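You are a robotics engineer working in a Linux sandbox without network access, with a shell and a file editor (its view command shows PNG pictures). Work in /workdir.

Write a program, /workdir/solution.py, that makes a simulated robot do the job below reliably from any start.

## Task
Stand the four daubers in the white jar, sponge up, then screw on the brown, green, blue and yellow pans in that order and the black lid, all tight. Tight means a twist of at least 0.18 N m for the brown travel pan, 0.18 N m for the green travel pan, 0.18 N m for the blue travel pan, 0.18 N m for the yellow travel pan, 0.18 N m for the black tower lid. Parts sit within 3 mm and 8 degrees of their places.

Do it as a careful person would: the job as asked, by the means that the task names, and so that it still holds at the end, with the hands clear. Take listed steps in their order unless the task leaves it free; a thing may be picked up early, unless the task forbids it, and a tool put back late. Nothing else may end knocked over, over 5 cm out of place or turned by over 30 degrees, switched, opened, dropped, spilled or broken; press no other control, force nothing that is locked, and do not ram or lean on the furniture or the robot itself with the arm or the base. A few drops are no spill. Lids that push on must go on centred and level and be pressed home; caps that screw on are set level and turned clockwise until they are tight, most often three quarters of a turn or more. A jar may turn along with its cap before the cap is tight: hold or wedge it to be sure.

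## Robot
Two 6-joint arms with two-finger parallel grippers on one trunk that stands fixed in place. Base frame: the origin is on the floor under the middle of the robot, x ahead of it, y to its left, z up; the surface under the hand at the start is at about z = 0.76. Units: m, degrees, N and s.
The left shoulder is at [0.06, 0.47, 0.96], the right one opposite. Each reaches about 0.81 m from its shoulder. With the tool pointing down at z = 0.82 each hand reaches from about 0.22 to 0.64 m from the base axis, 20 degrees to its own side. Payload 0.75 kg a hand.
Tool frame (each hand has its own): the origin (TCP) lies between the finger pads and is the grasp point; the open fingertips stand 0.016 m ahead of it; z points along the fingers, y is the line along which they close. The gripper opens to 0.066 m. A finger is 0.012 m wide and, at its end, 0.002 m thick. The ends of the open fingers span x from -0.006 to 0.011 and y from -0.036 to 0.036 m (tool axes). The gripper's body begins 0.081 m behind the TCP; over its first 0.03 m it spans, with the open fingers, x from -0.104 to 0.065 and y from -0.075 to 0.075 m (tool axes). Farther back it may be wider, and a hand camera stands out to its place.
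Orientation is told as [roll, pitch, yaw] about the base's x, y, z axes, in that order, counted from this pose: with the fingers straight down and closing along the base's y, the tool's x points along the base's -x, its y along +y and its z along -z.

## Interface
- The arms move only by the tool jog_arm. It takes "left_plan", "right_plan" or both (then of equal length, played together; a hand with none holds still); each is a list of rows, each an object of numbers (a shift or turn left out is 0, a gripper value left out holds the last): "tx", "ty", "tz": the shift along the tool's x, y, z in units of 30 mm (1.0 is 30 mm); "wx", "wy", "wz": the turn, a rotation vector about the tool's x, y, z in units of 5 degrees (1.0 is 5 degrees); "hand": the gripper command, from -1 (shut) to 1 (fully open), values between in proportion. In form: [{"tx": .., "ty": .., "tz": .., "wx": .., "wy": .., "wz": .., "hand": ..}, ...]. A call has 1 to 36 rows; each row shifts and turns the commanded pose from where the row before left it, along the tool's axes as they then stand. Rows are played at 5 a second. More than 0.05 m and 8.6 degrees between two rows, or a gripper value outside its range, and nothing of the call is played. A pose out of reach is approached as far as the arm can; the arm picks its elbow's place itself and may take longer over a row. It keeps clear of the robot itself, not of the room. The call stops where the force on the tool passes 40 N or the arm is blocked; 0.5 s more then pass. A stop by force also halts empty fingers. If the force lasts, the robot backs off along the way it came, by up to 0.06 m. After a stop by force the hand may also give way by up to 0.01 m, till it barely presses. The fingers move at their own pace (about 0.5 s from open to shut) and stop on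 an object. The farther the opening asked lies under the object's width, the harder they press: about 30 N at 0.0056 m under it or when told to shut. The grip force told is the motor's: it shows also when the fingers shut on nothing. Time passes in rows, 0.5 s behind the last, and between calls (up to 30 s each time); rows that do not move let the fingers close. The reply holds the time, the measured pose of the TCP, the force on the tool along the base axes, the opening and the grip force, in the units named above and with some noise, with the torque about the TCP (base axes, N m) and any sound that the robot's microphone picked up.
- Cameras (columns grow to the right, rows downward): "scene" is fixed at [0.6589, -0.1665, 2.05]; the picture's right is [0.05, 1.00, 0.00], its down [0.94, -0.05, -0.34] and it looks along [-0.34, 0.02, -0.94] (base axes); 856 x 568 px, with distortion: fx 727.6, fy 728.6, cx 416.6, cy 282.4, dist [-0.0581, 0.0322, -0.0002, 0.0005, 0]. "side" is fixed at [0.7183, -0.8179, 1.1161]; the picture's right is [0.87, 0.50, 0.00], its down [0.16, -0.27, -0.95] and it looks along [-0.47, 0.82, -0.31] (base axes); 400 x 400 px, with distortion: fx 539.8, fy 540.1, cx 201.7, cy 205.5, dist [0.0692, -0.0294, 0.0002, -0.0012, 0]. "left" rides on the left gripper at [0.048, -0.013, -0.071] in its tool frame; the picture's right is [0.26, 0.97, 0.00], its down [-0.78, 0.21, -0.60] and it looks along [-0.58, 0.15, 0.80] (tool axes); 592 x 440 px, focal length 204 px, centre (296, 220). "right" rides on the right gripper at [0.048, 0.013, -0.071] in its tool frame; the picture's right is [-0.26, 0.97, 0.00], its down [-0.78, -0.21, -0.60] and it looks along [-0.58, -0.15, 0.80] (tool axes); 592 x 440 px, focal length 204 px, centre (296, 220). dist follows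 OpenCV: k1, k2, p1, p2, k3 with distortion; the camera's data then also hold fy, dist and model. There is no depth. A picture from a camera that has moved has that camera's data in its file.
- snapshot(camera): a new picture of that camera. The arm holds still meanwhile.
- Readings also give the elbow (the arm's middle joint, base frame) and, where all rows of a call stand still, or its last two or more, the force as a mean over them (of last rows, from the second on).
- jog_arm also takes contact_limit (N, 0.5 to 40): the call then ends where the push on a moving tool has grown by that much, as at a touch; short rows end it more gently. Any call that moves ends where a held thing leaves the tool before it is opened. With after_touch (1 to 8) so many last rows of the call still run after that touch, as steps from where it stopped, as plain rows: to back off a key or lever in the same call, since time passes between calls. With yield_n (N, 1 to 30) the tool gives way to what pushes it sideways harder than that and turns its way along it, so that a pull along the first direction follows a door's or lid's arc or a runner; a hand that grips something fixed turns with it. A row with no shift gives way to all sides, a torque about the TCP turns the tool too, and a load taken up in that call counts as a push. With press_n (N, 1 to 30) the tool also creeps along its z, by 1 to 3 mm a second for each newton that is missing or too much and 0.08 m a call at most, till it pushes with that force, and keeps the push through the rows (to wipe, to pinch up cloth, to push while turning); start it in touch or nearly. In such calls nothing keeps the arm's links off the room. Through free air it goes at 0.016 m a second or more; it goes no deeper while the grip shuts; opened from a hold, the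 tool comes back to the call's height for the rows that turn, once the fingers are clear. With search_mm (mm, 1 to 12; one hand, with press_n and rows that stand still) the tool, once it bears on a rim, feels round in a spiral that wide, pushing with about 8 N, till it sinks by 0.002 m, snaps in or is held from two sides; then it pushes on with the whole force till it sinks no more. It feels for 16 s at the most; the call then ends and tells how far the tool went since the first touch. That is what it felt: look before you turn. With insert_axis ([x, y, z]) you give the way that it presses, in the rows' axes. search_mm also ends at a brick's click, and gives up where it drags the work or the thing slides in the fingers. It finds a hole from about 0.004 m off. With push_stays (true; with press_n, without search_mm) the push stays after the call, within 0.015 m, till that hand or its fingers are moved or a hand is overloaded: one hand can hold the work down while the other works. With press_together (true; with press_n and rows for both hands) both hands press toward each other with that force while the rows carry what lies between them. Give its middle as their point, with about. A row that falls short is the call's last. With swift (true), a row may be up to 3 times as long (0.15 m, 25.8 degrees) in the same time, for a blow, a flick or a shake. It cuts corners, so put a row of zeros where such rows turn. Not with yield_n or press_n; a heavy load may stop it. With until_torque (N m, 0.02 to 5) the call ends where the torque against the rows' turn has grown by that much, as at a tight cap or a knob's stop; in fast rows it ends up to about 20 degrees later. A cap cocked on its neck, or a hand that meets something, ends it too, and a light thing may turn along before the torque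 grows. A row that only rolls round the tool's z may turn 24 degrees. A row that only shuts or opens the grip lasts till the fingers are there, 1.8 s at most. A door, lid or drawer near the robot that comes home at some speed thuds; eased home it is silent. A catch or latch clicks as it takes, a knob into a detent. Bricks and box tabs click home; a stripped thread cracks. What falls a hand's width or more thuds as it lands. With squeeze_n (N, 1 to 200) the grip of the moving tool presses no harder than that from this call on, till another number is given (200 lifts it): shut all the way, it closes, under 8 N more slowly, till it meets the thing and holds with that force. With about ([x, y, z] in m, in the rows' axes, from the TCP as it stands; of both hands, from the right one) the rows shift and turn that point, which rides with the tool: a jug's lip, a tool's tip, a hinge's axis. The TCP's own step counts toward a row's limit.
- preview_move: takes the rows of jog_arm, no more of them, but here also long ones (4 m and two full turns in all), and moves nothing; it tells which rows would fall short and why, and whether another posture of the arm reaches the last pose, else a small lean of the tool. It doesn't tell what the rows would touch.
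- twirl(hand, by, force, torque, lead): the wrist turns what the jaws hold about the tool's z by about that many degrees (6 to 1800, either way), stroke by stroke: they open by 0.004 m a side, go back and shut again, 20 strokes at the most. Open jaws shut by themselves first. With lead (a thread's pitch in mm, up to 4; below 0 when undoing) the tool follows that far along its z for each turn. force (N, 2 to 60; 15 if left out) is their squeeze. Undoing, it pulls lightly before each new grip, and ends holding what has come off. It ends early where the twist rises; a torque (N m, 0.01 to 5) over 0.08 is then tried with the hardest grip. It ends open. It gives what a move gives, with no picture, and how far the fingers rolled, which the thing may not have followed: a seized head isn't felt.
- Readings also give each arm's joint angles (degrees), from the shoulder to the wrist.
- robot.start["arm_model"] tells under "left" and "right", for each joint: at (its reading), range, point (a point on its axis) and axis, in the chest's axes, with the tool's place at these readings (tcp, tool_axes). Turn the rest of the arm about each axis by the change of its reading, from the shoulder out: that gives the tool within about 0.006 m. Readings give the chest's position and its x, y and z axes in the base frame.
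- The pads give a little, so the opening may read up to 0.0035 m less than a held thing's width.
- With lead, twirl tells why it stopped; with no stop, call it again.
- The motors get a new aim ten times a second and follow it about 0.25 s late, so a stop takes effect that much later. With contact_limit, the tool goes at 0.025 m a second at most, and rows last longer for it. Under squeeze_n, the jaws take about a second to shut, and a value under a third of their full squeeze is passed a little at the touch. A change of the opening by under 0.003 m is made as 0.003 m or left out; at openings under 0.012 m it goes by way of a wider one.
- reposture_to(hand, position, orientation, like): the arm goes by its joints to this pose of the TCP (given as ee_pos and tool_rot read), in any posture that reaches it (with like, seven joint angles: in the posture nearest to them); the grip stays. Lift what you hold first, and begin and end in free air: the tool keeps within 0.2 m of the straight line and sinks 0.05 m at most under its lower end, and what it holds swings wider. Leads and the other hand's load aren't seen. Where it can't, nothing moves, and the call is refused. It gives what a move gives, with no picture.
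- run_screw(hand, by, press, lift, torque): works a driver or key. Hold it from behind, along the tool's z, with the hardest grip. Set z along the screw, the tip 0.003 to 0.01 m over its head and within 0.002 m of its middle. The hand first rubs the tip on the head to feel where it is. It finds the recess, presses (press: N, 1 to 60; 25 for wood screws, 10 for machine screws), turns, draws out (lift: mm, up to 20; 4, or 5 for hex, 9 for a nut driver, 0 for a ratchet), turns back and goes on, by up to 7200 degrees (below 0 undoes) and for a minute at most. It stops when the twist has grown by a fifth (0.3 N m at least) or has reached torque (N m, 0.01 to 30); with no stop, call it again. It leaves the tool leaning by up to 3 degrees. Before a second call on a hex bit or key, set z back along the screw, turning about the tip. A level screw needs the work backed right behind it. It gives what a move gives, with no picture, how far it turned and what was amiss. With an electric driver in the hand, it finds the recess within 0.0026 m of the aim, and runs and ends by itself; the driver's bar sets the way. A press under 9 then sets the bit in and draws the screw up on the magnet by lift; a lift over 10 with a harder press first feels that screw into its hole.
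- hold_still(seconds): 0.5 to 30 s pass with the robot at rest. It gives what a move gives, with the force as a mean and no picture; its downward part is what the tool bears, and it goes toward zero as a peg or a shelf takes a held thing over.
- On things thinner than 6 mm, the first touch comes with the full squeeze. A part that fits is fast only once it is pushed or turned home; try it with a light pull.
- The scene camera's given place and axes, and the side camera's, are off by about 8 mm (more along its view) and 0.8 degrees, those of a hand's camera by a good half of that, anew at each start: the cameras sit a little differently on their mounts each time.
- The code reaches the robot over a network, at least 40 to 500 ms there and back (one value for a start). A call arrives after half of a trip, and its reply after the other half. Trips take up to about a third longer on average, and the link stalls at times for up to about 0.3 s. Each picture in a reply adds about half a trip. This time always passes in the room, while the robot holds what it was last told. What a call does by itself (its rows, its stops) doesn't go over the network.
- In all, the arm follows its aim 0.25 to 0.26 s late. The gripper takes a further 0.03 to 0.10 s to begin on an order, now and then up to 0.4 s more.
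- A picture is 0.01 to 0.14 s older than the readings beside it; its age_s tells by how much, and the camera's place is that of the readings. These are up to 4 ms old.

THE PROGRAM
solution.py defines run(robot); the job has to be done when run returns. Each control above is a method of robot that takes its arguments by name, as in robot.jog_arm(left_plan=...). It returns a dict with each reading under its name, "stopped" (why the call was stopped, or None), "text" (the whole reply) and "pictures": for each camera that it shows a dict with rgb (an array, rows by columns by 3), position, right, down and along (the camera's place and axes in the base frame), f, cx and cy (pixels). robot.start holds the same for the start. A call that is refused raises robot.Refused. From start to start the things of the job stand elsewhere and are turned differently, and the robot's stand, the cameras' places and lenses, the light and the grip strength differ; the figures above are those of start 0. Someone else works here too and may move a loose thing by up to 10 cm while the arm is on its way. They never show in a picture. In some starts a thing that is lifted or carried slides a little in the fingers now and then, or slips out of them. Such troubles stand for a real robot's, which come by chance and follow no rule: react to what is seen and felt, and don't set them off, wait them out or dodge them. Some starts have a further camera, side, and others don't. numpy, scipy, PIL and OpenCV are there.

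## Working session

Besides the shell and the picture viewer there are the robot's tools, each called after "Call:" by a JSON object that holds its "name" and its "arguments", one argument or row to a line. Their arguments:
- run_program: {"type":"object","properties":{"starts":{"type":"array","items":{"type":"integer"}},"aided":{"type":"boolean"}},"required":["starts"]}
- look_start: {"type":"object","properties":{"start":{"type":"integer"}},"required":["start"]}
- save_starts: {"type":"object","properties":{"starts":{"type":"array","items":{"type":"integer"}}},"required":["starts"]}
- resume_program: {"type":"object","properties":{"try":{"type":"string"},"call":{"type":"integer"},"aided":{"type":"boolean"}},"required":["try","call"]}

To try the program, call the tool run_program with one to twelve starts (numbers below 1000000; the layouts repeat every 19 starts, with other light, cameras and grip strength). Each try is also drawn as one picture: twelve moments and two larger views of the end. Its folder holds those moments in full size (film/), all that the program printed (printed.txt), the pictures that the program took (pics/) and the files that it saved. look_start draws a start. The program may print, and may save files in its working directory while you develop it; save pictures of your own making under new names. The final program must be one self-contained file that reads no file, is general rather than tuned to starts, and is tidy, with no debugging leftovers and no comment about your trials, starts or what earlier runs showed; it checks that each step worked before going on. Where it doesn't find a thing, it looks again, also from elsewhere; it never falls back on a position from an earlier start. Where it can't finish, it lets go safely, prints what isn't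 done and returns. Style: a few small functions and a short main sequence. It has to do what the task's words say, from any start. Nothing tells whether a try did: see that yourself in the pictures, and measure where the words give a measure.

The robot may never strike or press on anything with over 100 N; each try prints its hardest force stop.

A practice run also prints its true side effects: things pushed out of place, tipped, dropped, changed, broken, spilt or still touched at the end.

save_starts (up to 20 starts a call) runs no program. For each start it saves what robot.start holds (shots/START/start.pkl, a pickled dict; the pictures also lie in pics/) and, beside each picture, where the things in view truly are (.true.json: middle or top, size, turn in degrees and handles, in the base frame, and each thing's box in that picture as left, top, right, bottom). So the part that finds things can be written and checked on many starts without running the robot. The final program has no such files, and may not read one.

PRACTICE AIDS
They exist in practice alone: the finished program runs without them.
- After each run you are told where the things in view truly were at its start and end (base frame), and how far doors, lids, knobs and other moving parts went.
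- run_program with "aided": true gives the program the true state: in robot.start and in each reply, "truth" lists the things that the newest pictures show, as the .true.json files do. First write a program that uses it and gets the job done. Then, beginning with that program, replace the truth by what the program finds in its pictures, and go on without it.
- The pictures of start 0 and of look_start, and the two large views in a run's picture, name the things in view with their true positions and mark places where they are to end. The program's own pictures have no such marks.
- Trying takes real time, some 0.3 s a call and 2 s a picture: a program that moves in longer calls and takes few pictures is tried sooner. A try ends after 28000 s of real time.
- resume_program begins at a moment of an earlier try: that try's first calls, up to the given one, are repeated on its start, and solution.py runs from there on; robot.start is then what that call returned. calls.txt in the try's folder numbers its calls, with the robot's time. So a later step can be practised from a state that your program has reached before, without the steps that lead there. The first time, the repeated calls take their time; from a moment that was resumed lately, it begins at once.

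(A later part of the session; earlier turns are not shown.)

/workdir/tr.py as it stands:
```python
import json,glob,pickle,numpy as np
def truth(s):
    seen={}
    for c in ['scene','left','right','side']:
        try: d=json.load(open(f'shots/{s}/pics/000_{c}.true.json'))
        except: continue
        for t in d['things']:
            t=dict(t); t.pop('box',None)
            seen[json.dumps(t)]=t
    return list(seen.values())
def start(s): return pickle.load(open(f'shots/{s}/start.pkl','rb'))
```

View /tmp/a.png

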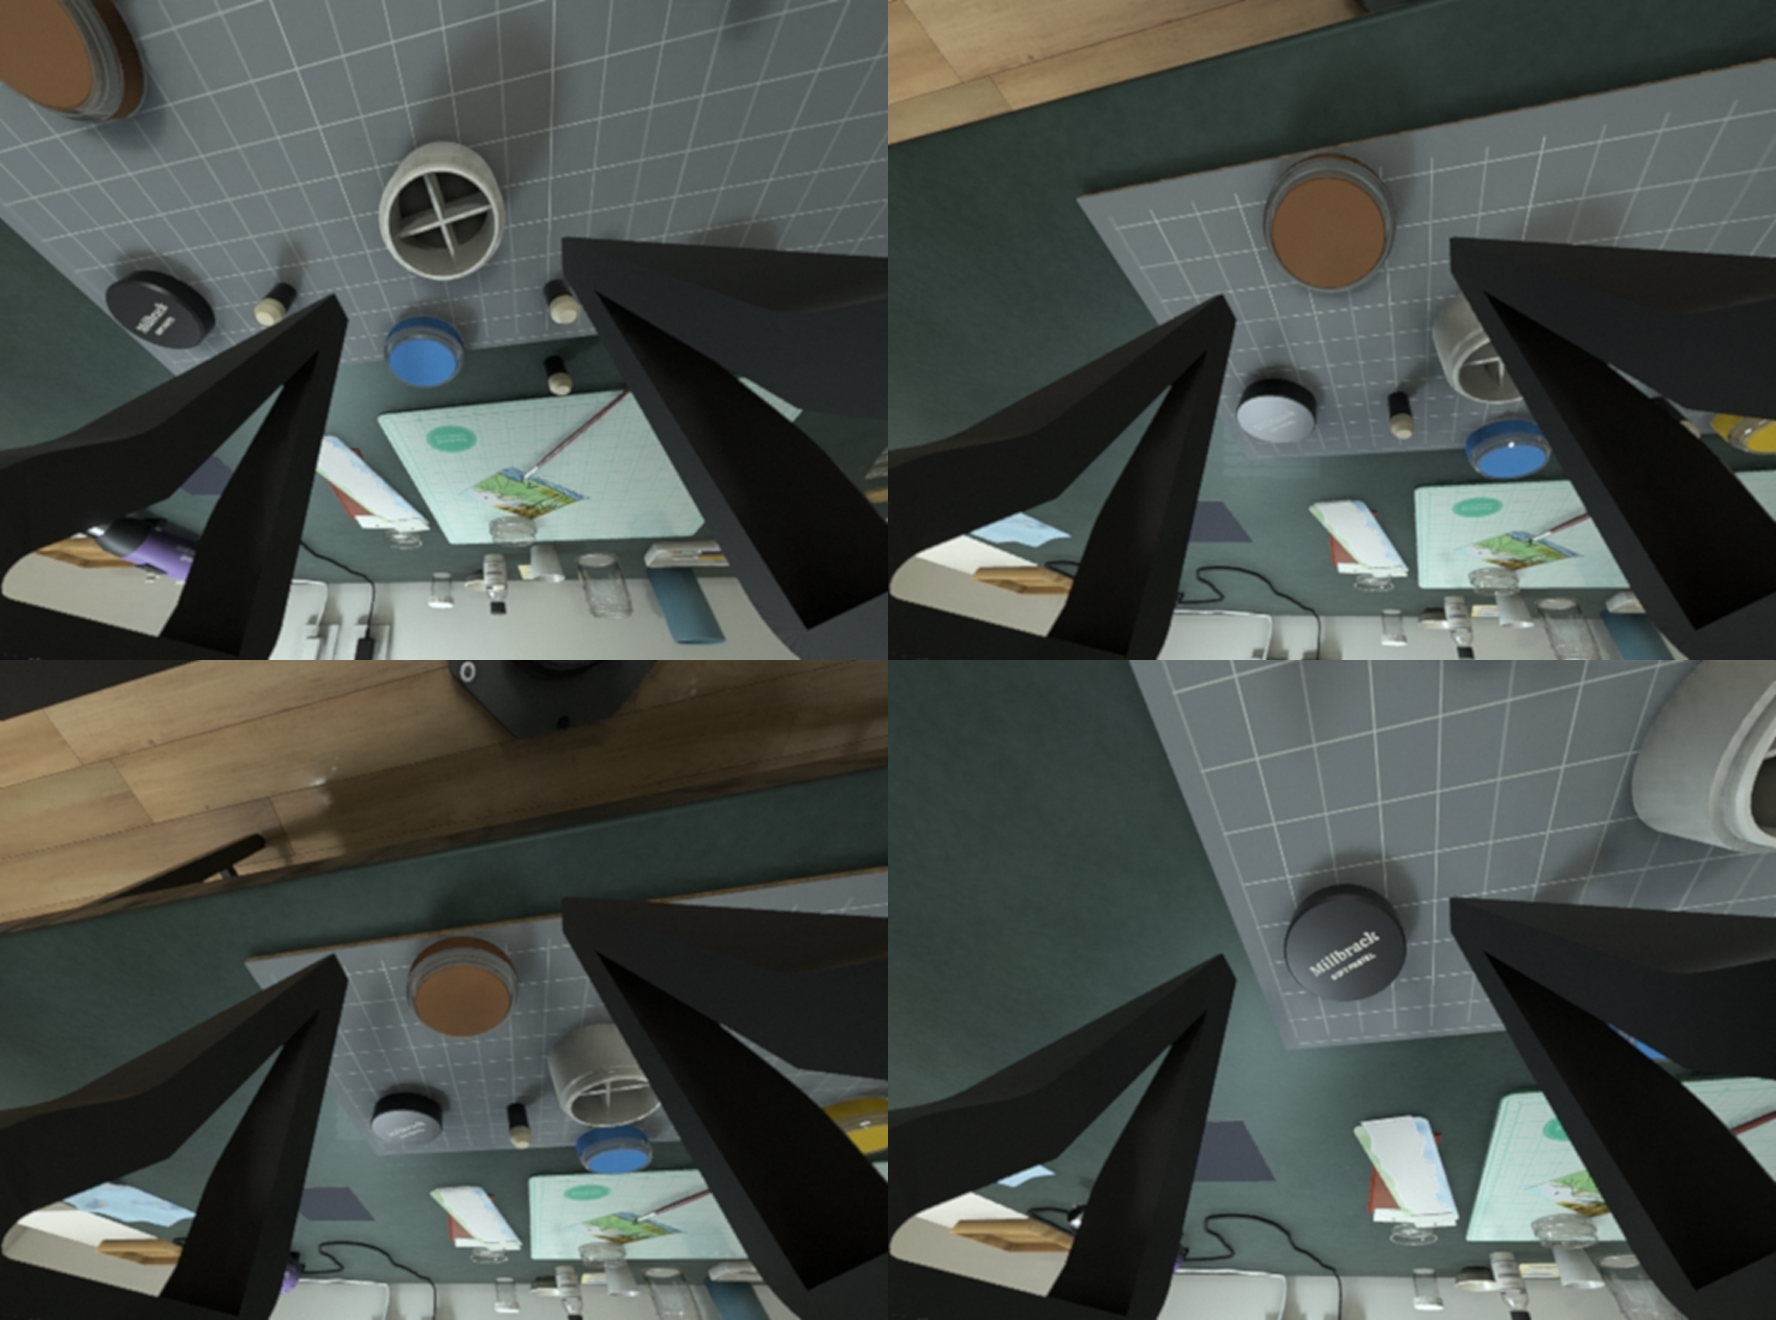

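```bash
mkdir -p /workdir/dev; cd /workdir/dev; mv ../tr.py .; sed -i "s#f'shots#f'/workdir/shots#g" tr.py; cat > util.py <<'E'
import json,cv2,numpy as np
def loadpic(path):
    path=path.replace('.png','')
    d=json.load(open(path+'.json'))
    for k in ['position','right','down','along','dist']:
        if k in d: d[k]=np.array(d[k],float)
    d['rgb']=cv2.imread(path+'.png')[:,:,::-1].copy()
    return d
def save(path,im): cv2.imwrite(path,np.ascontiguousarray(im[:,:,::-1] if im.ndim==3 else im))
def montage(ims,cols,size=None):
    if size: ims=[cv2.resize(i,size,interpolation=cv2.INTER_AREA if i.shape[1]>size[0] else cv2.INTER_CUBIC) for i in ims]
    ims=list(ims)
    while len(ims)%cols: ims.append(ims[0]*0)
    return np.vstack([np.hstack(ims[i:i+cols]) for i in range(0,len(ims),cols)])
E
cat > t1.py <<'E'
from util import *; from tr import *
def rect(p,z,x0,x1,y0,y1,res):
    X,Y=np.meshgrid(np.arange(x0,x1,res),np.arange(y0,y1,res),indexing='ij')
    P=np.stack([X,Y,X*0+z],-1)-p['position']
    R=np.stack([p['right'],p['down'],p['along']],1)
    c=P@R; x=c[...,0]/c[...,2]; y=c[...,1]/c[...,2]
    if 'dist' in p:
        k1,k2,p1,p2,k3=p['dist']; r2=x*x+y*y; g=1+k1*r2+k2*r2*r2
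        x,y=x*g+2*p1*x*y+p2*(r2+2*x*x),y*g+p1*(r2+2*y*y)+2*p2*x*y
    return cv2.remap(p['rgb'],(x*p['f']+p['cx']).astype('f4'),(y*p.get('fy',p['f'])+p['cy']).astype('f4'),cv2.INTER_CUBIC)
a=rect(start(1)['pictures']['scene'],.766,.25,.55,-.38,.2,.0004)
b=rect(loadpic('/workdir/runs/004_start1/pics/007_right'),.766,.25,.55,-.38,.2,.0004)
save('/tmp/a.png',np.vstack([a,b]))
E
python3 t1.py
```

```text
(no output)
```

View /tmp/a.png

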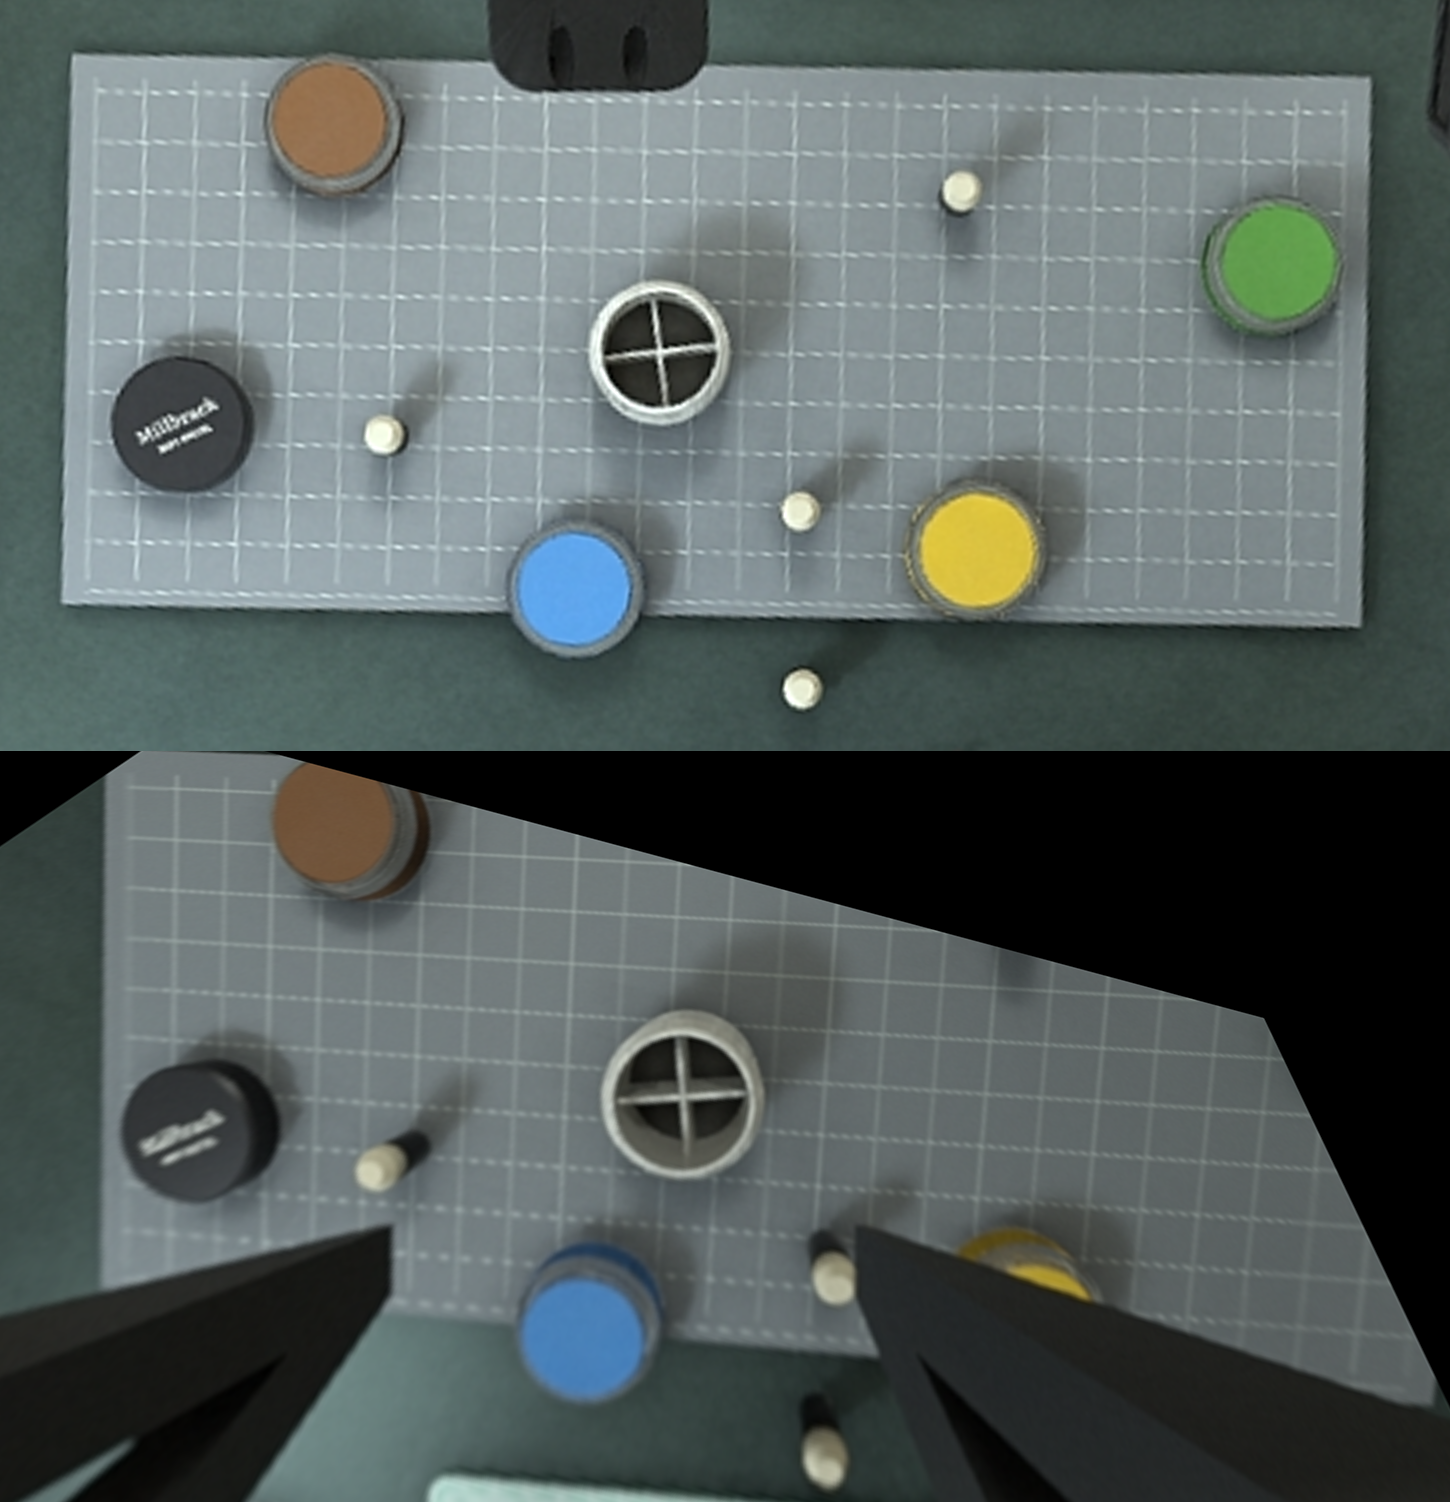

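```bash
cd /workdir/dev; cat > p1_geom.py <<'E'
import cv2
import numpy as np
from scipy.optimize import least_squares
from scipy.spatial.transform import Rotation

# ---------------------------------------------------------------- geometry
# All places are kept in the board's frame: origin in the middle of its top face, axes near the base's.

UP = np.array([0.0, 0.0, 1.0])
DOWNWARD = np.diag([-1.0, 1.0, -1.0])
BOARD_TOP, BOARD_THICK, BOARD_HALF = 0.766, 0.006, np.array([0.11, 0.26])
PITCH, GRID_FIRST, GRID_LAST = 0.02, np.array([-0.095, -0.25]), np.array([0.105, 0.25])


def turn(vector):
    return Rotation.from_rotvec(vector).as_matrix()


def turn_of(matrix):
    return Rotation.from_matrix(matrix).as_rotvec()


def yaw(degrees):
    return turn(UP * np.radians(degrees))


def norm(v):
    return float(np.linalg.norm(v))


def unit(v):
    return v / np.linalg.norm(v, axis=-1, keepdims=True)


def frame(rotation, place):
    pose = np.eye(4)
    pose[:3, :3], pose[:3, 3] = rotation, place
    return pose


def inverse(pose):
    return frame(pose[:3, :3].T, -pose[:3, :3].T @ pose[:3, 3])


def carry(pose, points):
    return np.asarray(points) @ pose[:3, :3].T + pose[:3, 3]


def nudged(pose, change):
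    """The pose turned about its own origin by change[:3] and shifted by change[3:]."""
    return frame(turn(change[:3]) @ pose[:3, :3], pose[:3, 3] + change[3:])


def gauss_newton(residual, start, steps=3, delta=1e-5):
    x = np.array(start, float)
    for _ in range(steps):
        r = residual(x)
        jacobian = np.stack([(residual(x + delta * e) - r) / delta for e in np.eye(len(x))], 1)
        x -= np.linalg.lstsq(jacobian, r, rcond=None)[0]
    return x, jacobian


class View:
    """A picture, freed of distortion, with the pose of its camera."""

    def __init__(self, picture):
        self.f, self.centre = picture["f"], np.array([picture["cx"], picture["cy"]]) - 0.5
        rgb = np.asarray(picture["rgb"])
        if picture.get("dist") is not None:
            lens = np.array([[self.f, 0, self.centre[0]], [0, picture["fy"], self.centre[1]], [0, 0, 1]])
            plain = lens.copy()
            plain[1, 1] = self.f
            maps = cv2.initUndistortRectifyMap(lens, np.array(picture["dist"], float), None, plain,
                                               rgb.shape[1::-1], cv2.CV_32F)
            rgb = cv2.remap(rgb, *maps, cv2.INTER_CUBIC, borderMode=cv2.BORDER_REPLICATE)
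        self.rgb = rgb.astype(np.float32)
        axes = np.stack([picture[k] for k in ("right", "down", "along")], 1)
        self.told = frame(Rotation.from_matrix(axes).as_matrix(), picture["position"])
        self.pose = self.told
        self.free = np.ones(rgb.shape[:2], bool)

    def project(self, points):
        p = carry(inverse(self.pose), points)
        return p[..., :2] / np.maximum(p[..., 2:], 1e-3) * self.f + self.centre

    def rays(self, pixels):
        p = (np.asarray(pixels, float) - self.centre) / self.f
        return np.concatenate([p, np.ones_like(p[..., :1])], -1)

    def on_plane(self, pixels, height):
        rays = self.rays(pixels) @ self.pose[:3, :3].T
        return self.pose[:3, 3] + rays * (height - self.pose[2, 3]) / np.minimum(rays[..., 2:], -1e-6)

    def sample(self, pixels, image=None):
        image = self.rgb if image is None else image
        flat = np.asarray(pixels, np.float32).reshape(-1, pixels.shape[-2], 2)
        values = cv2.remap(image, flat, None, cv2.INTER_LINEAR, borderMode=cv2.BORDER_REPLICATE)
        return values.reshape(pixels.shape[:-1] + image.shape[2:])

    def shows(self, pixels):
        """Whether these pixels are in the picture and not behind a finger."""
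        p = np.round(pixels).astype(int)
        rows, columns = self.free.shape
        inside = (p[..., 0] > 2) & (p[..., 0] < columns - 3) & (p[..., 1] > 2) & (p[..., 1] < rows - 3)
        return inside & self.free[np.clip(p[..., 1], 0, rows - 1), np.clip(p[..., 0], 0, columns - 1)]


# ---------------------------------------------------------------- the board's grid tells where a camera is

def ridge_points(view):
    """Pixels on thin bright lines, and the direction of the line at each."""
    grey = np.log(cv2.GaussianBlur(view.rgb.mean(2), (0, 0), 1.2) + 12)
    gx, gy, xx, xy, yy = (cv2.Sobel(grey, cv2.CV_32F, i, j) / (8 if i + j == 1 else 4)
                          for i, j in ((1, 0), (0, 1), (2, 0), (1, 1), (0, 2)))
    gap = np.hypot((xx - yy) / 2, xy)
    bend = (xx + yy) / 2 - gap
    angle = 0.5 * np.arctan2(2 * xy, xx - yy)
    nx, ny = -np.sin(angle), np.cos(angle)
    shift = -(gx * nx + gy * ny) / np.minimum(bend, -1e-6)
    keep = (bend < -0.005) & (gap > -0.25 * bend) & (np.abs(shift) < 0.55) & view.free
    rows, columns = np.nonzero(keep)
    normal = np.stack([nx[keep], ny[keep]], 1)
    pixels = np.stack([columns, rows], 1) + normal * shift[keep][:, None]
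    one, other = view.sample(pixels[None] + np.array([3, -3])[:, None, None] * normal, grey)
    even = np.abs(one - other) < 1.2 * (grey[keep] - (one + other) / 2)
    even &= view.shows(pixels) & (grey[keep] > np.log(45))
    return pixels[even], (normal[:, ::-1] * [1, -1])[even]


def line_misses(view, pose, rays, family, lines):
    """Distance in pixels from each ray to its grid line (family 0: x is constant, 1: y is)."""
    normals = np.zeros_like(rays)
    normals[np.arange(len(rays)), family] = pose[2, 3]
    normals[:, 2] = lines - pose[:3, 3][family]
    normals = normals @ pose[:3, :3]
    return view.f * (normals * rays).sum(1) / np.hypot(normals[:, 0], normals[:, 1])


def square_up(view, pixels, along, doubt):
    """Turn the view's pose till the lines run along the board's axes; gives each point's family, or -1."""
    planes = unit(np.cross(view.rays(pixels), np.c_[along, np.zeros(len(along))]))
    start, change, index = view.pose, np.zeros(3), np.arange(len(pixels))
    for width in (0.15, 0.1, 0.06, 0.04):
        turned = planes @ view.pose[:3, :3].T
        family = (np.abs(turned[:, 0]) < np.abs(turned[:, 1])).astype(int)
        off = turned[index, 1 - family]
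        weight = 1 / (1 + (off / width) ** 2) / (0.5 * np.sqrt(len(off)) * 0.02)
        change, _ = gauss_newton(lambda x: np.r_[
            weight * (planes @ (turn(x) @ start[:3, :3]).T)[index, 1 - family], 0.05 * x / doubt], change, 2)
        view.pose = nudged(start, np.r_[change, 0, 0, 0])
    return np.where(np.abs(off) < 0.15, family, -1)


def match_pitch(view, pixels, family, span):
    """Raise or lower and shift the view's pose till the lines fall on the grid."""
    spots = view.on_plane(pixels, 0)[:, :2]
    values, middle = spots[np.arange(len(spots)), family], np.median(spots, 0)
    weight = np.exp(-((spots - middle) ** 2).sum(1) / (2 * 0.08 ** 2))
    height = view.pose[2, 3]
    scales = 1 + np.linspace(-1, 1, 81) * min(0.3, span / height)
    waves = weight * np.exp(2j * np.pi / PITCH * scales[:, None] * (values - middle[family]))
    sums = np.stack([waves[:, family == k].sum(1) for k in (0, 1)], 1)
    best = np.argmax(np.abs(sums).sum(1))
    place = view.pose[:3, 3]
    scaled = middle + scales[best] * (place[:2] - middle)
    scaled += GRID_FIRST - middle - np.angle(sums[best]) * PITCH / (2 * np.pi)
    scaled -= np.round((scaled - place[:2]) / PITCH) * PITCH
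    view.pose = frame(view.pose[:3, :3], np.r_[scaled, height * scales[best]])


def fit_lines(view, pixels, family):
    """Fit the pose to the nearest grid lines; gives the points that lie on one and the pose's spread."""
    rays, index = view.rays(pixels), np.arange(len(pixels))
    for width, radius in ((2.5, 0.06), (2.0, 0.09), (1.5, 0.14), (1.0, 0.3), (0.7, 1.0), (0.6, 1.0)):
        spots = view.on_plane(pixels, 0)[:, :2]
        first, start = GRID_FIRST[family], view.pose
        lines = first + np.round((spots[index, family] - first) / PITCH) * PITCH
        miss = line_misses(view, start, rays, family, lines)
        weight = np.exp(-((spots - np.median(spots, 0)) ** 2).sum(1) / (2 * radius ** 2)) / (1 + (miss / width) ** 2)
        change, jacobian = gauss_newton(lambda x: np.r_[
            weight * line_misses(view, nudged(start, x), rays, family, lines), x * [30, 30, 30, 200, 200, 200]],
            np.zeros(6), 2)
        view.pose = nudged(start, change)
    return np.abs(miss) < 0.7, np.sqrt(np.diag(np.linalg.inv(jacobian.T @ jacobian)))


def fit_grid(view, margin=0.03):
    """Correct view.pose by the grid, up to whole squares. Gives the points on lines, or None if it fails."""
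    start = view.pose
    pixels, along = ridge_points(view)
    spots = view.on_plane(pixels, 0)
    distance = np.linalg.norm(spots - start[:3, 3], axis=1)
    square = view.f * PITCH * start[2, 3] / distance ** 2
    keep = (np.abs(spots[:, :2]) < BOARD_HALF + margin).all(1) & (square > 6)
    if keep.sum() < 150:
        return None
    pixels, along = pixels[keep], along[keep]
    family = square_up(view, pixels, along, np.array([0.06, 0.06, 0.06]))
    pixels, family = pixels[family >= 0], family[family >= 0]
    if min((family == 0).sum(), (family == 1).sum()) < 40:
        view.pose = start
        return None
    match_pitch(view, pixels, family, 0.025)
    on_line, spread = fit_lines(view, pixels, family)
    view.stats = (len(pixels), on_line.mean(), np.degrees(spread[:3].max()), 1000 * spread[3:].max())
    return pixels[on_line], family[on_line]
E
cat > t2.py <<'E'
from util import *; from tr import *; from p1_geom import *
import time
def boardpose(s):
    b=[t for t in truth(s) if t['name']=='grey project board'][0]
    return frame(yaw(b['yaw']+90),b['centre'][:2]+[.766])
if __name__=='__main__':
  ims=[]
  for s in range(19):
    B=boardpose(s); d=start(s)
    for c in ['left','right']:
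        v=View(d['pictures'][c]); v.pose=p0=inverse(B)@v.told
        t=time.time(); g=fit_grid(v)
        if g is None: print(s,c,'fail'); continue
        print(s,c,np.round(v.stats,2),'rot',np.round(np.degrees(turn_of(v.pose[:3,:3]@p0[:3,:3].T)),1),'pos',np.round(1000*(v.pose-p0)[:3,3],1),round(time.time()-t,2))
  B=boardpose(1)
  for n in ['007','009','011','052','055','057']:
        v=View(loadpic(f'/workdir/runs/004_start1/pics/{n}_right')); v.pose=p0=inverse(B)@v.told
        g=fit_grid(v)
        print(n,np.round(v.stats,2),'rot',np.round(np.degrees(turn_of(v.pose[:3,:3]@p0[:3,:3].T)),1),'pos',np.round(1000*(v.pose-p0)[:3,3],1))
        im=v.rgb.astype('u1').copy()
        for p,f in zip(*g): im[int(round(p[1])),int(round(p[0]))]=(255,0,0) if f else (0,255,0)
        ims.append(im)
  save('/tmp/a.png',montage(ims,3))
E
python3 t2.py
```

```text
Traceback (most recent call last):
  File "/workdir/dev/t2.py", line 12, in <module>
    t=time.time(); g=fit_grid(v)
                     ~~~~~~~~^^^
  File "/workdir/dev/p1_geom.py", line 190, in fit_grid
    pixels, along = ridge_points(view)
                    ~~~~~~~~~~~~^^^^^^
  File "/workdir/dev/p1_geom.py", line 124, in ridge_points
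    one, other = view.sample(pixels[None] + np.array([3, -3])[:, None, None] * normal, grey)
                 ~~~~~~~~~~~^^^^^^^^^^^^^^^^^^^^^^^^^^^^^^^^^^^^^^^^^^^^^^^^^^^^^^^^^^^^^^^^
  File "/workdir/dev/p1_geom.py", line 97, in sample
    values = cv2.remap(image, flat, None, cv2.INTER_LINEAR, borderMode=cv2.BORDER_REPLICATE)
cv2.error: OpenCV(4.12.0) /io/opencv/modules/imgproc/src/imgwarp.cpp:1713: error: (-215:Assertion failed) dst.cols < SHRT_MAX && dst.rows < SHRT_MAX && src.cols < SHRT_MAX && src.rows < SHRT_MAX in function 'remap'
```

View /tmp/a.png

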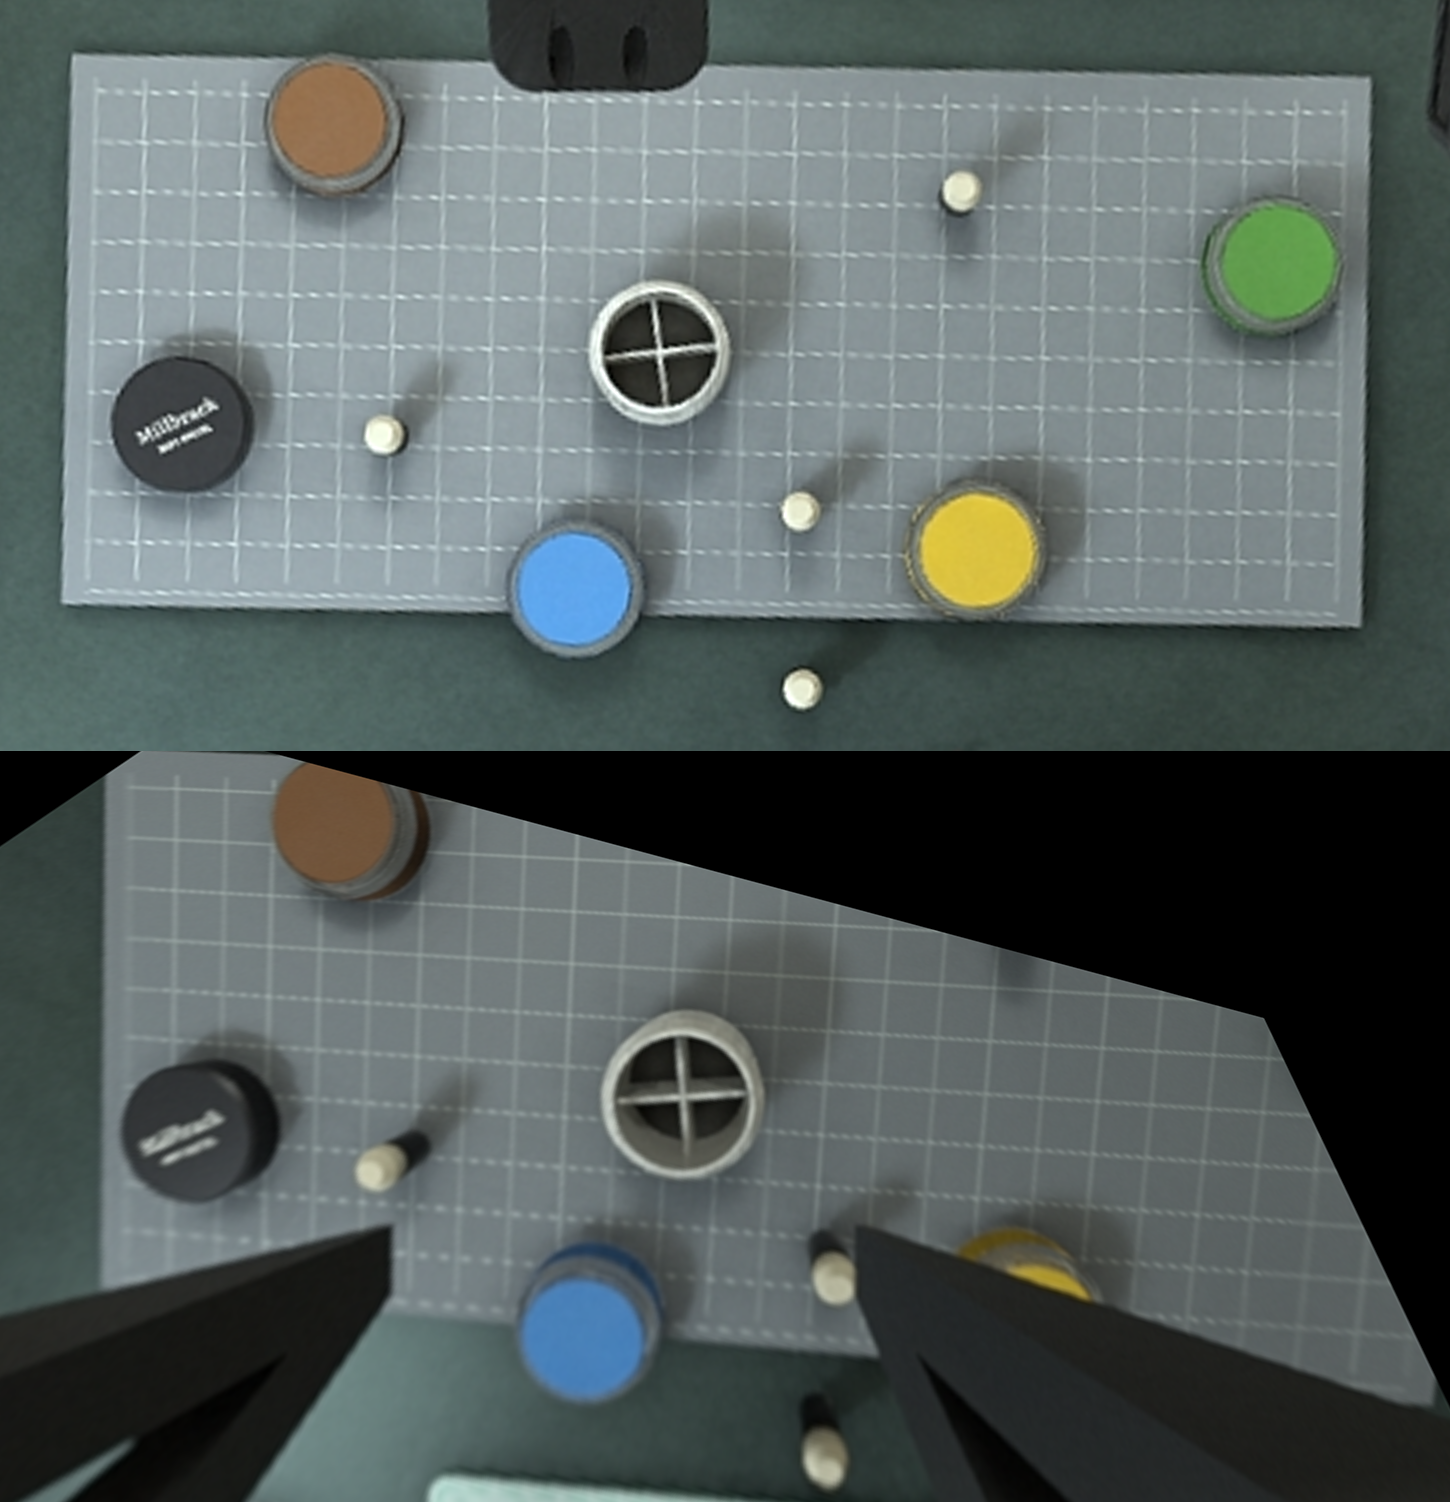

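```bash
cd /workdir/dev; python3 - <<'E'
s=open('p1_geom.py').read()
old=s[s.index("        flat = np.asarray(pixels, np.float32)"):s.index("    def shows")]
new='''        flat = np.asarray(pixels, np.float32).reshape(-1, 2)
        padded = np.pad(flat, ((0, 256 - len(flat) % 256), (0, 0))).reshape(-1, 256, 2)
        values = cv2.remap(image, padded, None, cv2.INTER_LINEAR, borderMode=cv2.BORDER_REPLICATE)
        return values.reshape((-1,) + image.shape[2:])[:len(flat)].reshape(pixels.shape[:-1] + image.shape[2:])

'''
open('p1_geom.py','w').write(s.replace(old,new))
E
python3 t2.py
```

```text
0 left [2.242e+03 8.000e-01 1.500e-01 9.800e-01] rot [0.2 0.9 0.5] pos [-74.5 -40.1  -5. ] 0.06
0 right [4.423e+03 9.400e-01 1.000e-01 5.800e-01] rot [-2.3 -2.3  0.3] pos [-34.6 -21.3  -4.5] 0.06
1 left [2.348e+03 8.800e-01 1.300e-01 8.400e-01] rot [ 1.9 -2.6 -0.9] pos [-57.6  -6.2  -5.9] 0.04
1 right [2.305e+03 9.200e-01 1.500e-01 9.700e-01] rot [-2.1 -2.8  1. ] pos [-54.9 -18.1 -10.6] 0.04
2 left [1.911e+03 4.000e-01 1.900e-01 1.180e+00] rot [-31.1   4.8  -0.8] pos [  1.4 -10.1 -11.2] 0.03
2 right [4.609e+03 8.900e-01 9.000e-02 5.700e-01] rot [ 2.1 -0.7  0.8] pos [-45.1  -1.4   4.8] 0.05
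3 left [3.304e+03 8.700e-01 9.000e-02 5.800e-01] rot [ 2.8 -2.6  3.2] pos [-62.   -8.5  -8.8] 0.04
3 right [2.704e+03 8.600e-01 1.200e-01 7.400e-01] rot [-0.7  1.6  0.6] pos [-35.4 -46.3   2.1] 0.04
4 left [3.582e+03 8.600e-01 7.000e-02 3.800e-01] rot [ 0.1 -1.1  1.2] pos [-51.   -2.8   3.8] 0.05
4 right [3.782e+03 9.000e-01 1.100e-01 7.100e-01] rot [ 1.8  2.9 -1.5] pos [-15.1  -3.2   0.1] 0.04
5 left [3.383e+03 9.000e-01 8.000e-02 5.000e-01] rot [ 1.8 -3.  -3.7] pos [-47.1  -9.9  -8.9] 0.04
5 right [2.302e+03 8.100e-01 2.000e-01 1.480e+00] rot [-0.6  1.1  1.3] pos [-51.9 -27.2   5. ] 0.04
6 left [3.102e+03 8.800e-01 1.200e-01 8.100e-01] rot [ 1.4 -5.   0.6] pos [-85.4 -30.3  -2.5] 0.04
6 right [3.543e+03 9.300e-01 1.200e-01 7.600e-01] rot [-0.6 -0.4  1.5] pos [-32.2   0.8  -3. ] 0.04
7 left [3.141e+03 8.300e-01 9.000e-02 5.200e-01] rot [ 1.4  0.9 -0.1] pos [-36.8 -36.3  -3.9] 0.04
7 right [3.301e+03 9.300e-01 1.000e-01 6.700e-01] rot [-0.6 -1.7 -0.2] pos [-38.5 -33.6  -0.9] 0.04
8 left [2.19e+03 9.00e-01 1.40e-01 9.20e-01] rot [-0.2  0.8  0.5] pos [-85.2  -2.1  -5.7] 0.03
8 right [1.782e+03 8.000e-01 1.800e-01 1.210e+00] rot [-2.1  2.7  2. ] pos [-28.4 -49.6   7.7] 0.03
9 left [2.205e+03 9.400e-01 1.500e-01 1.010e+00] rot [-1.  -1.5  1.5] pos [-38.9  57.   -3.2] 0.03
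9 right [1.552e+03 7.800e-01 1.800e-01 1.150e+00] rot [-0.4 -0.6  3.7] pos [-18.6 -25.4   6.7] 0.03
10 left [4.046e+03 9.200e-01 1.000e-01 6.000e-01] rot [ 1.2 -2.2  5.2] pos [-39.6  11.7  -1. ] 0.05
10 right [4.509e+03 9.300e-01 9.000e-02 5.200e-01] rot [3.6 2.8 1.8] pos [-38.6   8.5   7. ] 0.05
11 left [3.228e+03 8.000e-01 8.000e-02 4.100e-01] rot [-0.6  0.6  2.9] pos [-25.6   1.    3.2] 0.04
11 right [3.869e+03 8.300e-01 7.000e-02 3.800e-01] rot [-2.   2.8 -1.5] pos [-37.9 -24.4  -5.4] 0.05
12 left [3.168e+03 9.400e-01 1.100e-01 6.800e-01] rot [ 0.4 -3.5 -3.8] pos [-48.6 -60.5  -7.4] 0.04
12 right [4.281e+03 9.000e-01 1.200e-01 7.300e-01] rot [-2.4 -0.1 -3.4] pos [-38.9   4.    4.6] 0.05
13 left [8.02e+02 5.70e-01 4.60e-01 3.61e+00] rot [4.6 4.6 1.3] pos [13.7 41.7 25.7] 0.02
13 right [1.791e+03 8.600e-01 2.100e-01 1.510e+00] rot [2.7 1.8 4.4] pos [-36.9 -50.3  11.7] 0.03
14 left [2.432e+03 9.100e-01 1.400e-01 8.900e-01] rot [ 2.4 -1.1  0.3] pos [-63.1  39.    2.2] 0.03
14 right [4.006e+03 9.100e-01 9.000e-02 5.600e-01] rot [ 3.8  2.8 -5.1] pos [-21.    3.9   4.3] 0.05
15 left [2.655e+03 9.100e-01 1.300e-01 8.500e-01] rot [-2.8  1.5 -0.7] pos [-50.   16.3   0.5] 0.04
15 right [3.625e+03 9.300e-01 1.200e-01 8.300e-01] rot [-0.2  1.3 -1.1] pos [-52.3 -22.3   3.3] 0.04
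16 left [2.567e+03 9.100e-01 1.200e-01 7.000e-01] rot [-1.7  0.5  1.2] pos [-39.7 -37.3   0.8] 0.04
16 right [2.729e+03 8.400e-01 1.400e-01 8.800e-01] rot [-0.1  1.7 -2.9] pos [-26.7  -0.3   3.6] 0.04
17 left [4.132e+03 9.400e-01 1.000e-01 6.200e-01] rot [-1.9  4.7 -2.5] pos [-52.5   8.8   4.8] 0.05
17 right [4.41e+03 9.50e-01 1.00e-01 5.80e-01] rot [ 0.5  1.3 -0.7] pos [-53.7   1.9   0.9] 0.05
18 left [1.747e+03 3.800e-01 4.200e-01 2.380e+00] rot [-10.6   3.4   0.1] pos [-24.   -2.6 -43.3] 0.03
18 right [5.07e+03 9.20e-01 8.00e-02 4.60e-01] rot [-2.8  2.   2.2] pos [-10.7  -7.2  -0. ] 0.05
007 [6.161e+03 9.200e-01 5.000e-02 1.700e-01] rot [-2.7 -2.5  2.2] pos [-17.1 -19.4 -11.1]
009 [6.074e+03 9.200e-01 4.000e-02 1.100e-01] rot [-2.6 -2.5  2.7] pos [  2.2   0.4 -10.8]
011 [5.156e+03 8.900e-01 3.000e-02 8.000e-02] rot [-2.6 -2.2  2.8] pos [  2.4   0.3 -10.8]
052 [3.174e+03 8.400e-01 4.000e-02 1.100e-01] rot [-2.3 -1.7  3.8] pos [ 2.9 -0.8 -9.9]
055 [1.468e+03 7.000e-01 7.000e-02 2.900e-01] rot [-2.  -1.9  4. ] pos [  3.2  -0.9 -10.3]
057 [3.299e+03 9.000e-01 4.000e-02 1.000e-01] rot [-2.8 -1.1  3.7] pos [-17.5  -0.7  -9. ]
```

```bash
cd /workdir/dev; python3 - <<'E'
s=open('p1_geom.py').read()
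old=s[s.index("def square_up"):s.index("def match_pitch")]
new='''def square_up(view, pixels, along):
    """Turn the view's pose till the lines run along the board's axes; gives each point's family, or -1."""
    rays, start, change = view.rays(pixels), view.pose, np.zeros(3)

    def skews(x):
        axes = (turn(x) @ start[:3, :3])[[1, 0]]
        towards = unit(axes[:, None, :2] - rays[:, :2] * axes[:, None, 2:])
        return towards[..., 0] * along[:, 1] - towards[..., 1] * along[:, 0]

    for width in (0.15, 0.1, 0.07, 0.05):
        off = np.abs(skews(change))
        family, index = off.argmin(0), np.arange(len(pixels))
        weight = 1 / (1 + (off.min(0) / width) ** 2) / np.sqrt(len(pixels))
        change, _ = gauss_newton(lambda x: np.r_[weight * skews(x)[family, index], 0.02 * x], change, 2)
    view.pose = nudged(start, np.r_[change, 0, 0, 0])
    return np.where(off.min(0) < 0.2, family, -1)


'''
s=s.replace(old,new).replace("square_up(view, pixels, along, np.array([0.06, 0.06, 0.06]))","square_up(view, pixels, along)")
s=s.replace("    view.stats =","    view.pose[:2, 3] -= np.round((view.pose - start)[:2, 3] / PITCH) * PITCH\n    view.stats =")
open('p1_geom.py','w').write(s)
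E
cat > p2_arm.py <<'E'
from p1_geom import *

# ---------------------------------------------------------------- the arms

JOINTS = [0, 1, 3, 4, 5, 6]


class Chain:
    """Forward and inverse kinematics of one arm, in the base frame."""

    def __init__(self, model, chest):
        self.at = np.radians(model["at"])[JOINTS]
        self.limits = np.radians(model["range"])[JOINTS]
        self.points = np.array(model["point"])[JOINTS] + chest
        self.axes = unit(np.array(model["axis"])[JOINTS])
        axes = Rotation.from_matrix(np.array(model["tool_axes"]).T).as_matrix()
        self.tool = frame(axes, np.array(model["tcp"]) + chest)

    def forward(self, angles):
        """The tool's pose, and how it turns and shifts with each joint."""
        pose, axes, points = np.eye(4), [], []
        turns = turn(self.axes * (angles - self.at)[:, None])
        for axis, point, rotation in zip(self.axes, self.points, turns):
            axes.append(pose[:3, :3] @ axis)
            points.append(carry(pose, point))
            pose = pose @ frame(rotation, point - rotation @ point)
        pose = pose @ self.tool
        return pose, np.c_[axes, np.cross(axes, pose[:3, 3] - np.array(points))].T

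    def solve(self, goal, angles):
        """Joint angles near the given ones for this tool pose, or None."""
        for _ in range(40):
            pose, jacobian = self.forward(angles)
            miss = np.r_[turn_of(goal[:3, :3] @ pose[:3, :3].T), goal[:3, 3] - pose[:3, 3]]
            if norm(miss) < 1e-6:
                return angles
            step = np.linalg.solve(jacobian.T @ jacobian + 1e-6 * np.eye(6), jacobian.T @ miss)
            angles = angles + step * min(1, 0.4 / np.abs(step).max())
        return None


def read_pose(reply, side):
    rotation = Rotation.from_euler("xyz", reply[side + "_tool_rot"], degrees=True).as_matrix()
    return frame(rotation @ DOWNWARD, reply[side + "_ee_pos"])


def row_between(a, b):
    step = inverse(a) @ b
    values = np.r_[step[:3, 3] / 0.03, np.degrees(turn_of(step[:3, :3])) / 5]
    return dict(zip(("tx", "ty", "tz", "wx", "wy", "wz"), values.tolist()))


def line(a, b, stride=0.03, swing=7.0):
    """Poses along the straight way from a to b, without a."""
    change = np.r_[turn_of(b[:3, :3] @ a[:3, :3].T), b[:3, 3] - a[:3, 3]]
    count = int(np.ceil(max(norm(change[3:]) / stride, np.degrees(norm(change[:3])) / swing, 1)))
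    return [nudged(a, change * (i + 1) / count) for i in range(count)]
E
cat > logrobot.py <<'E'
import pickle,numpy as np
class Log:
    def __init__(s,robot):
        s.robot=robot; s.start=robot.start; s.Refused=robot.Refused; s.n=0
        s.f=open('log.pkl','wb'); s.put('start',{},robot.start)
    def put(s,name,kw,r):
        pickle.dump((name,kw,r),s.f); s.f.flush()
    def note(s,**kw): s.put('note',kw,None)
    def __getattr__(s,name):
        def call(**kw):
            r=getattr(s.robot,name)(**kw); s.n+=1; s.put(name,kw,r); return r
        return call
def readlog(path):
    f=open(path+'/log.pkl','rb'); out=[]
    while True:
        try: out.append(pickle.load(f))
        except EOFError: return out
E
cat > ../solution.py <<'E'
import sys; sys.path.insert(0,'/workdir/dev')
from p2_arm import *
from logrobot import Log
def run(robot):
    robot=Log(robot); r=robot.start
    b=[t for t in r['truth'] if t['name']=='grey project board'][0]['centre']
    rng=np.random.default_rng(int(abs(b[0]*1e3+b[1]*1e6)))
    cmd={h:read_pose(r,h) for h in ['left','right']}
    ch={h:Chain(r['arm_model'][h],np.array(r['chest position'])) for h in cmd}
    def go(h,T,hand=None,**k):
        P=[cmd[h]]+line(cmd[h],T,**k); rows=[row_between(a,b) for a,b in zip(P,P[1:])]
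        if hand is not None: rows[0]['hand']=hand; rows+=[{}]*2
        for i in range(0,len(rows),36): r=robot.jog_arm(**{h+'_plan':rows[i:i+36]})
        cmd[h]=T; robot.note(h=h,cmd=T)
        if r['stopped']: print(r['stopped'])
    for h,s in [('left',1),('right',-1)]: go(h,frame(DOWNWARD,[0.25,s*0.42,1.03]))
    robot.snapshot(camera='scene')
    for h,s in [('left',1),('right',-1)]:
        for i in range(8):
            while True:
                T=frame(yaw(-s*40+rng.uniform(-60,60))@turn(np.r_[rng.normal(0,.1,2),0])@DOWNWARD,[b[0]+rng.uniform(-.05,.1),rng.uniform(0,.2)*s+b[1]*(s<0),rng.uniform(.85,.92)])
                q=ch[h].solve(T,ch[h].at)
                if q is not None and q[2]>.3 and np.hypot(T[0,3]-.06,T[1,3]-s*.47)<.55: break
            go(h,T,hand=[1,1,1,1,1,0.2,-.5,-1][i]); robot.snapshot(camera=h)
            if i<2:
                for k in range(6): go(h,nudged(cmd[h],np.r_[rng.normal(0,.02,3),rng.normal(0,.007,3)]),stride=.005)
                robot.snapshot(camera=h)
        go(h,frame(DOWNWARD,[0.25,s*0.42,1.03]),hand=1)
E
```

```text
(no output)
```

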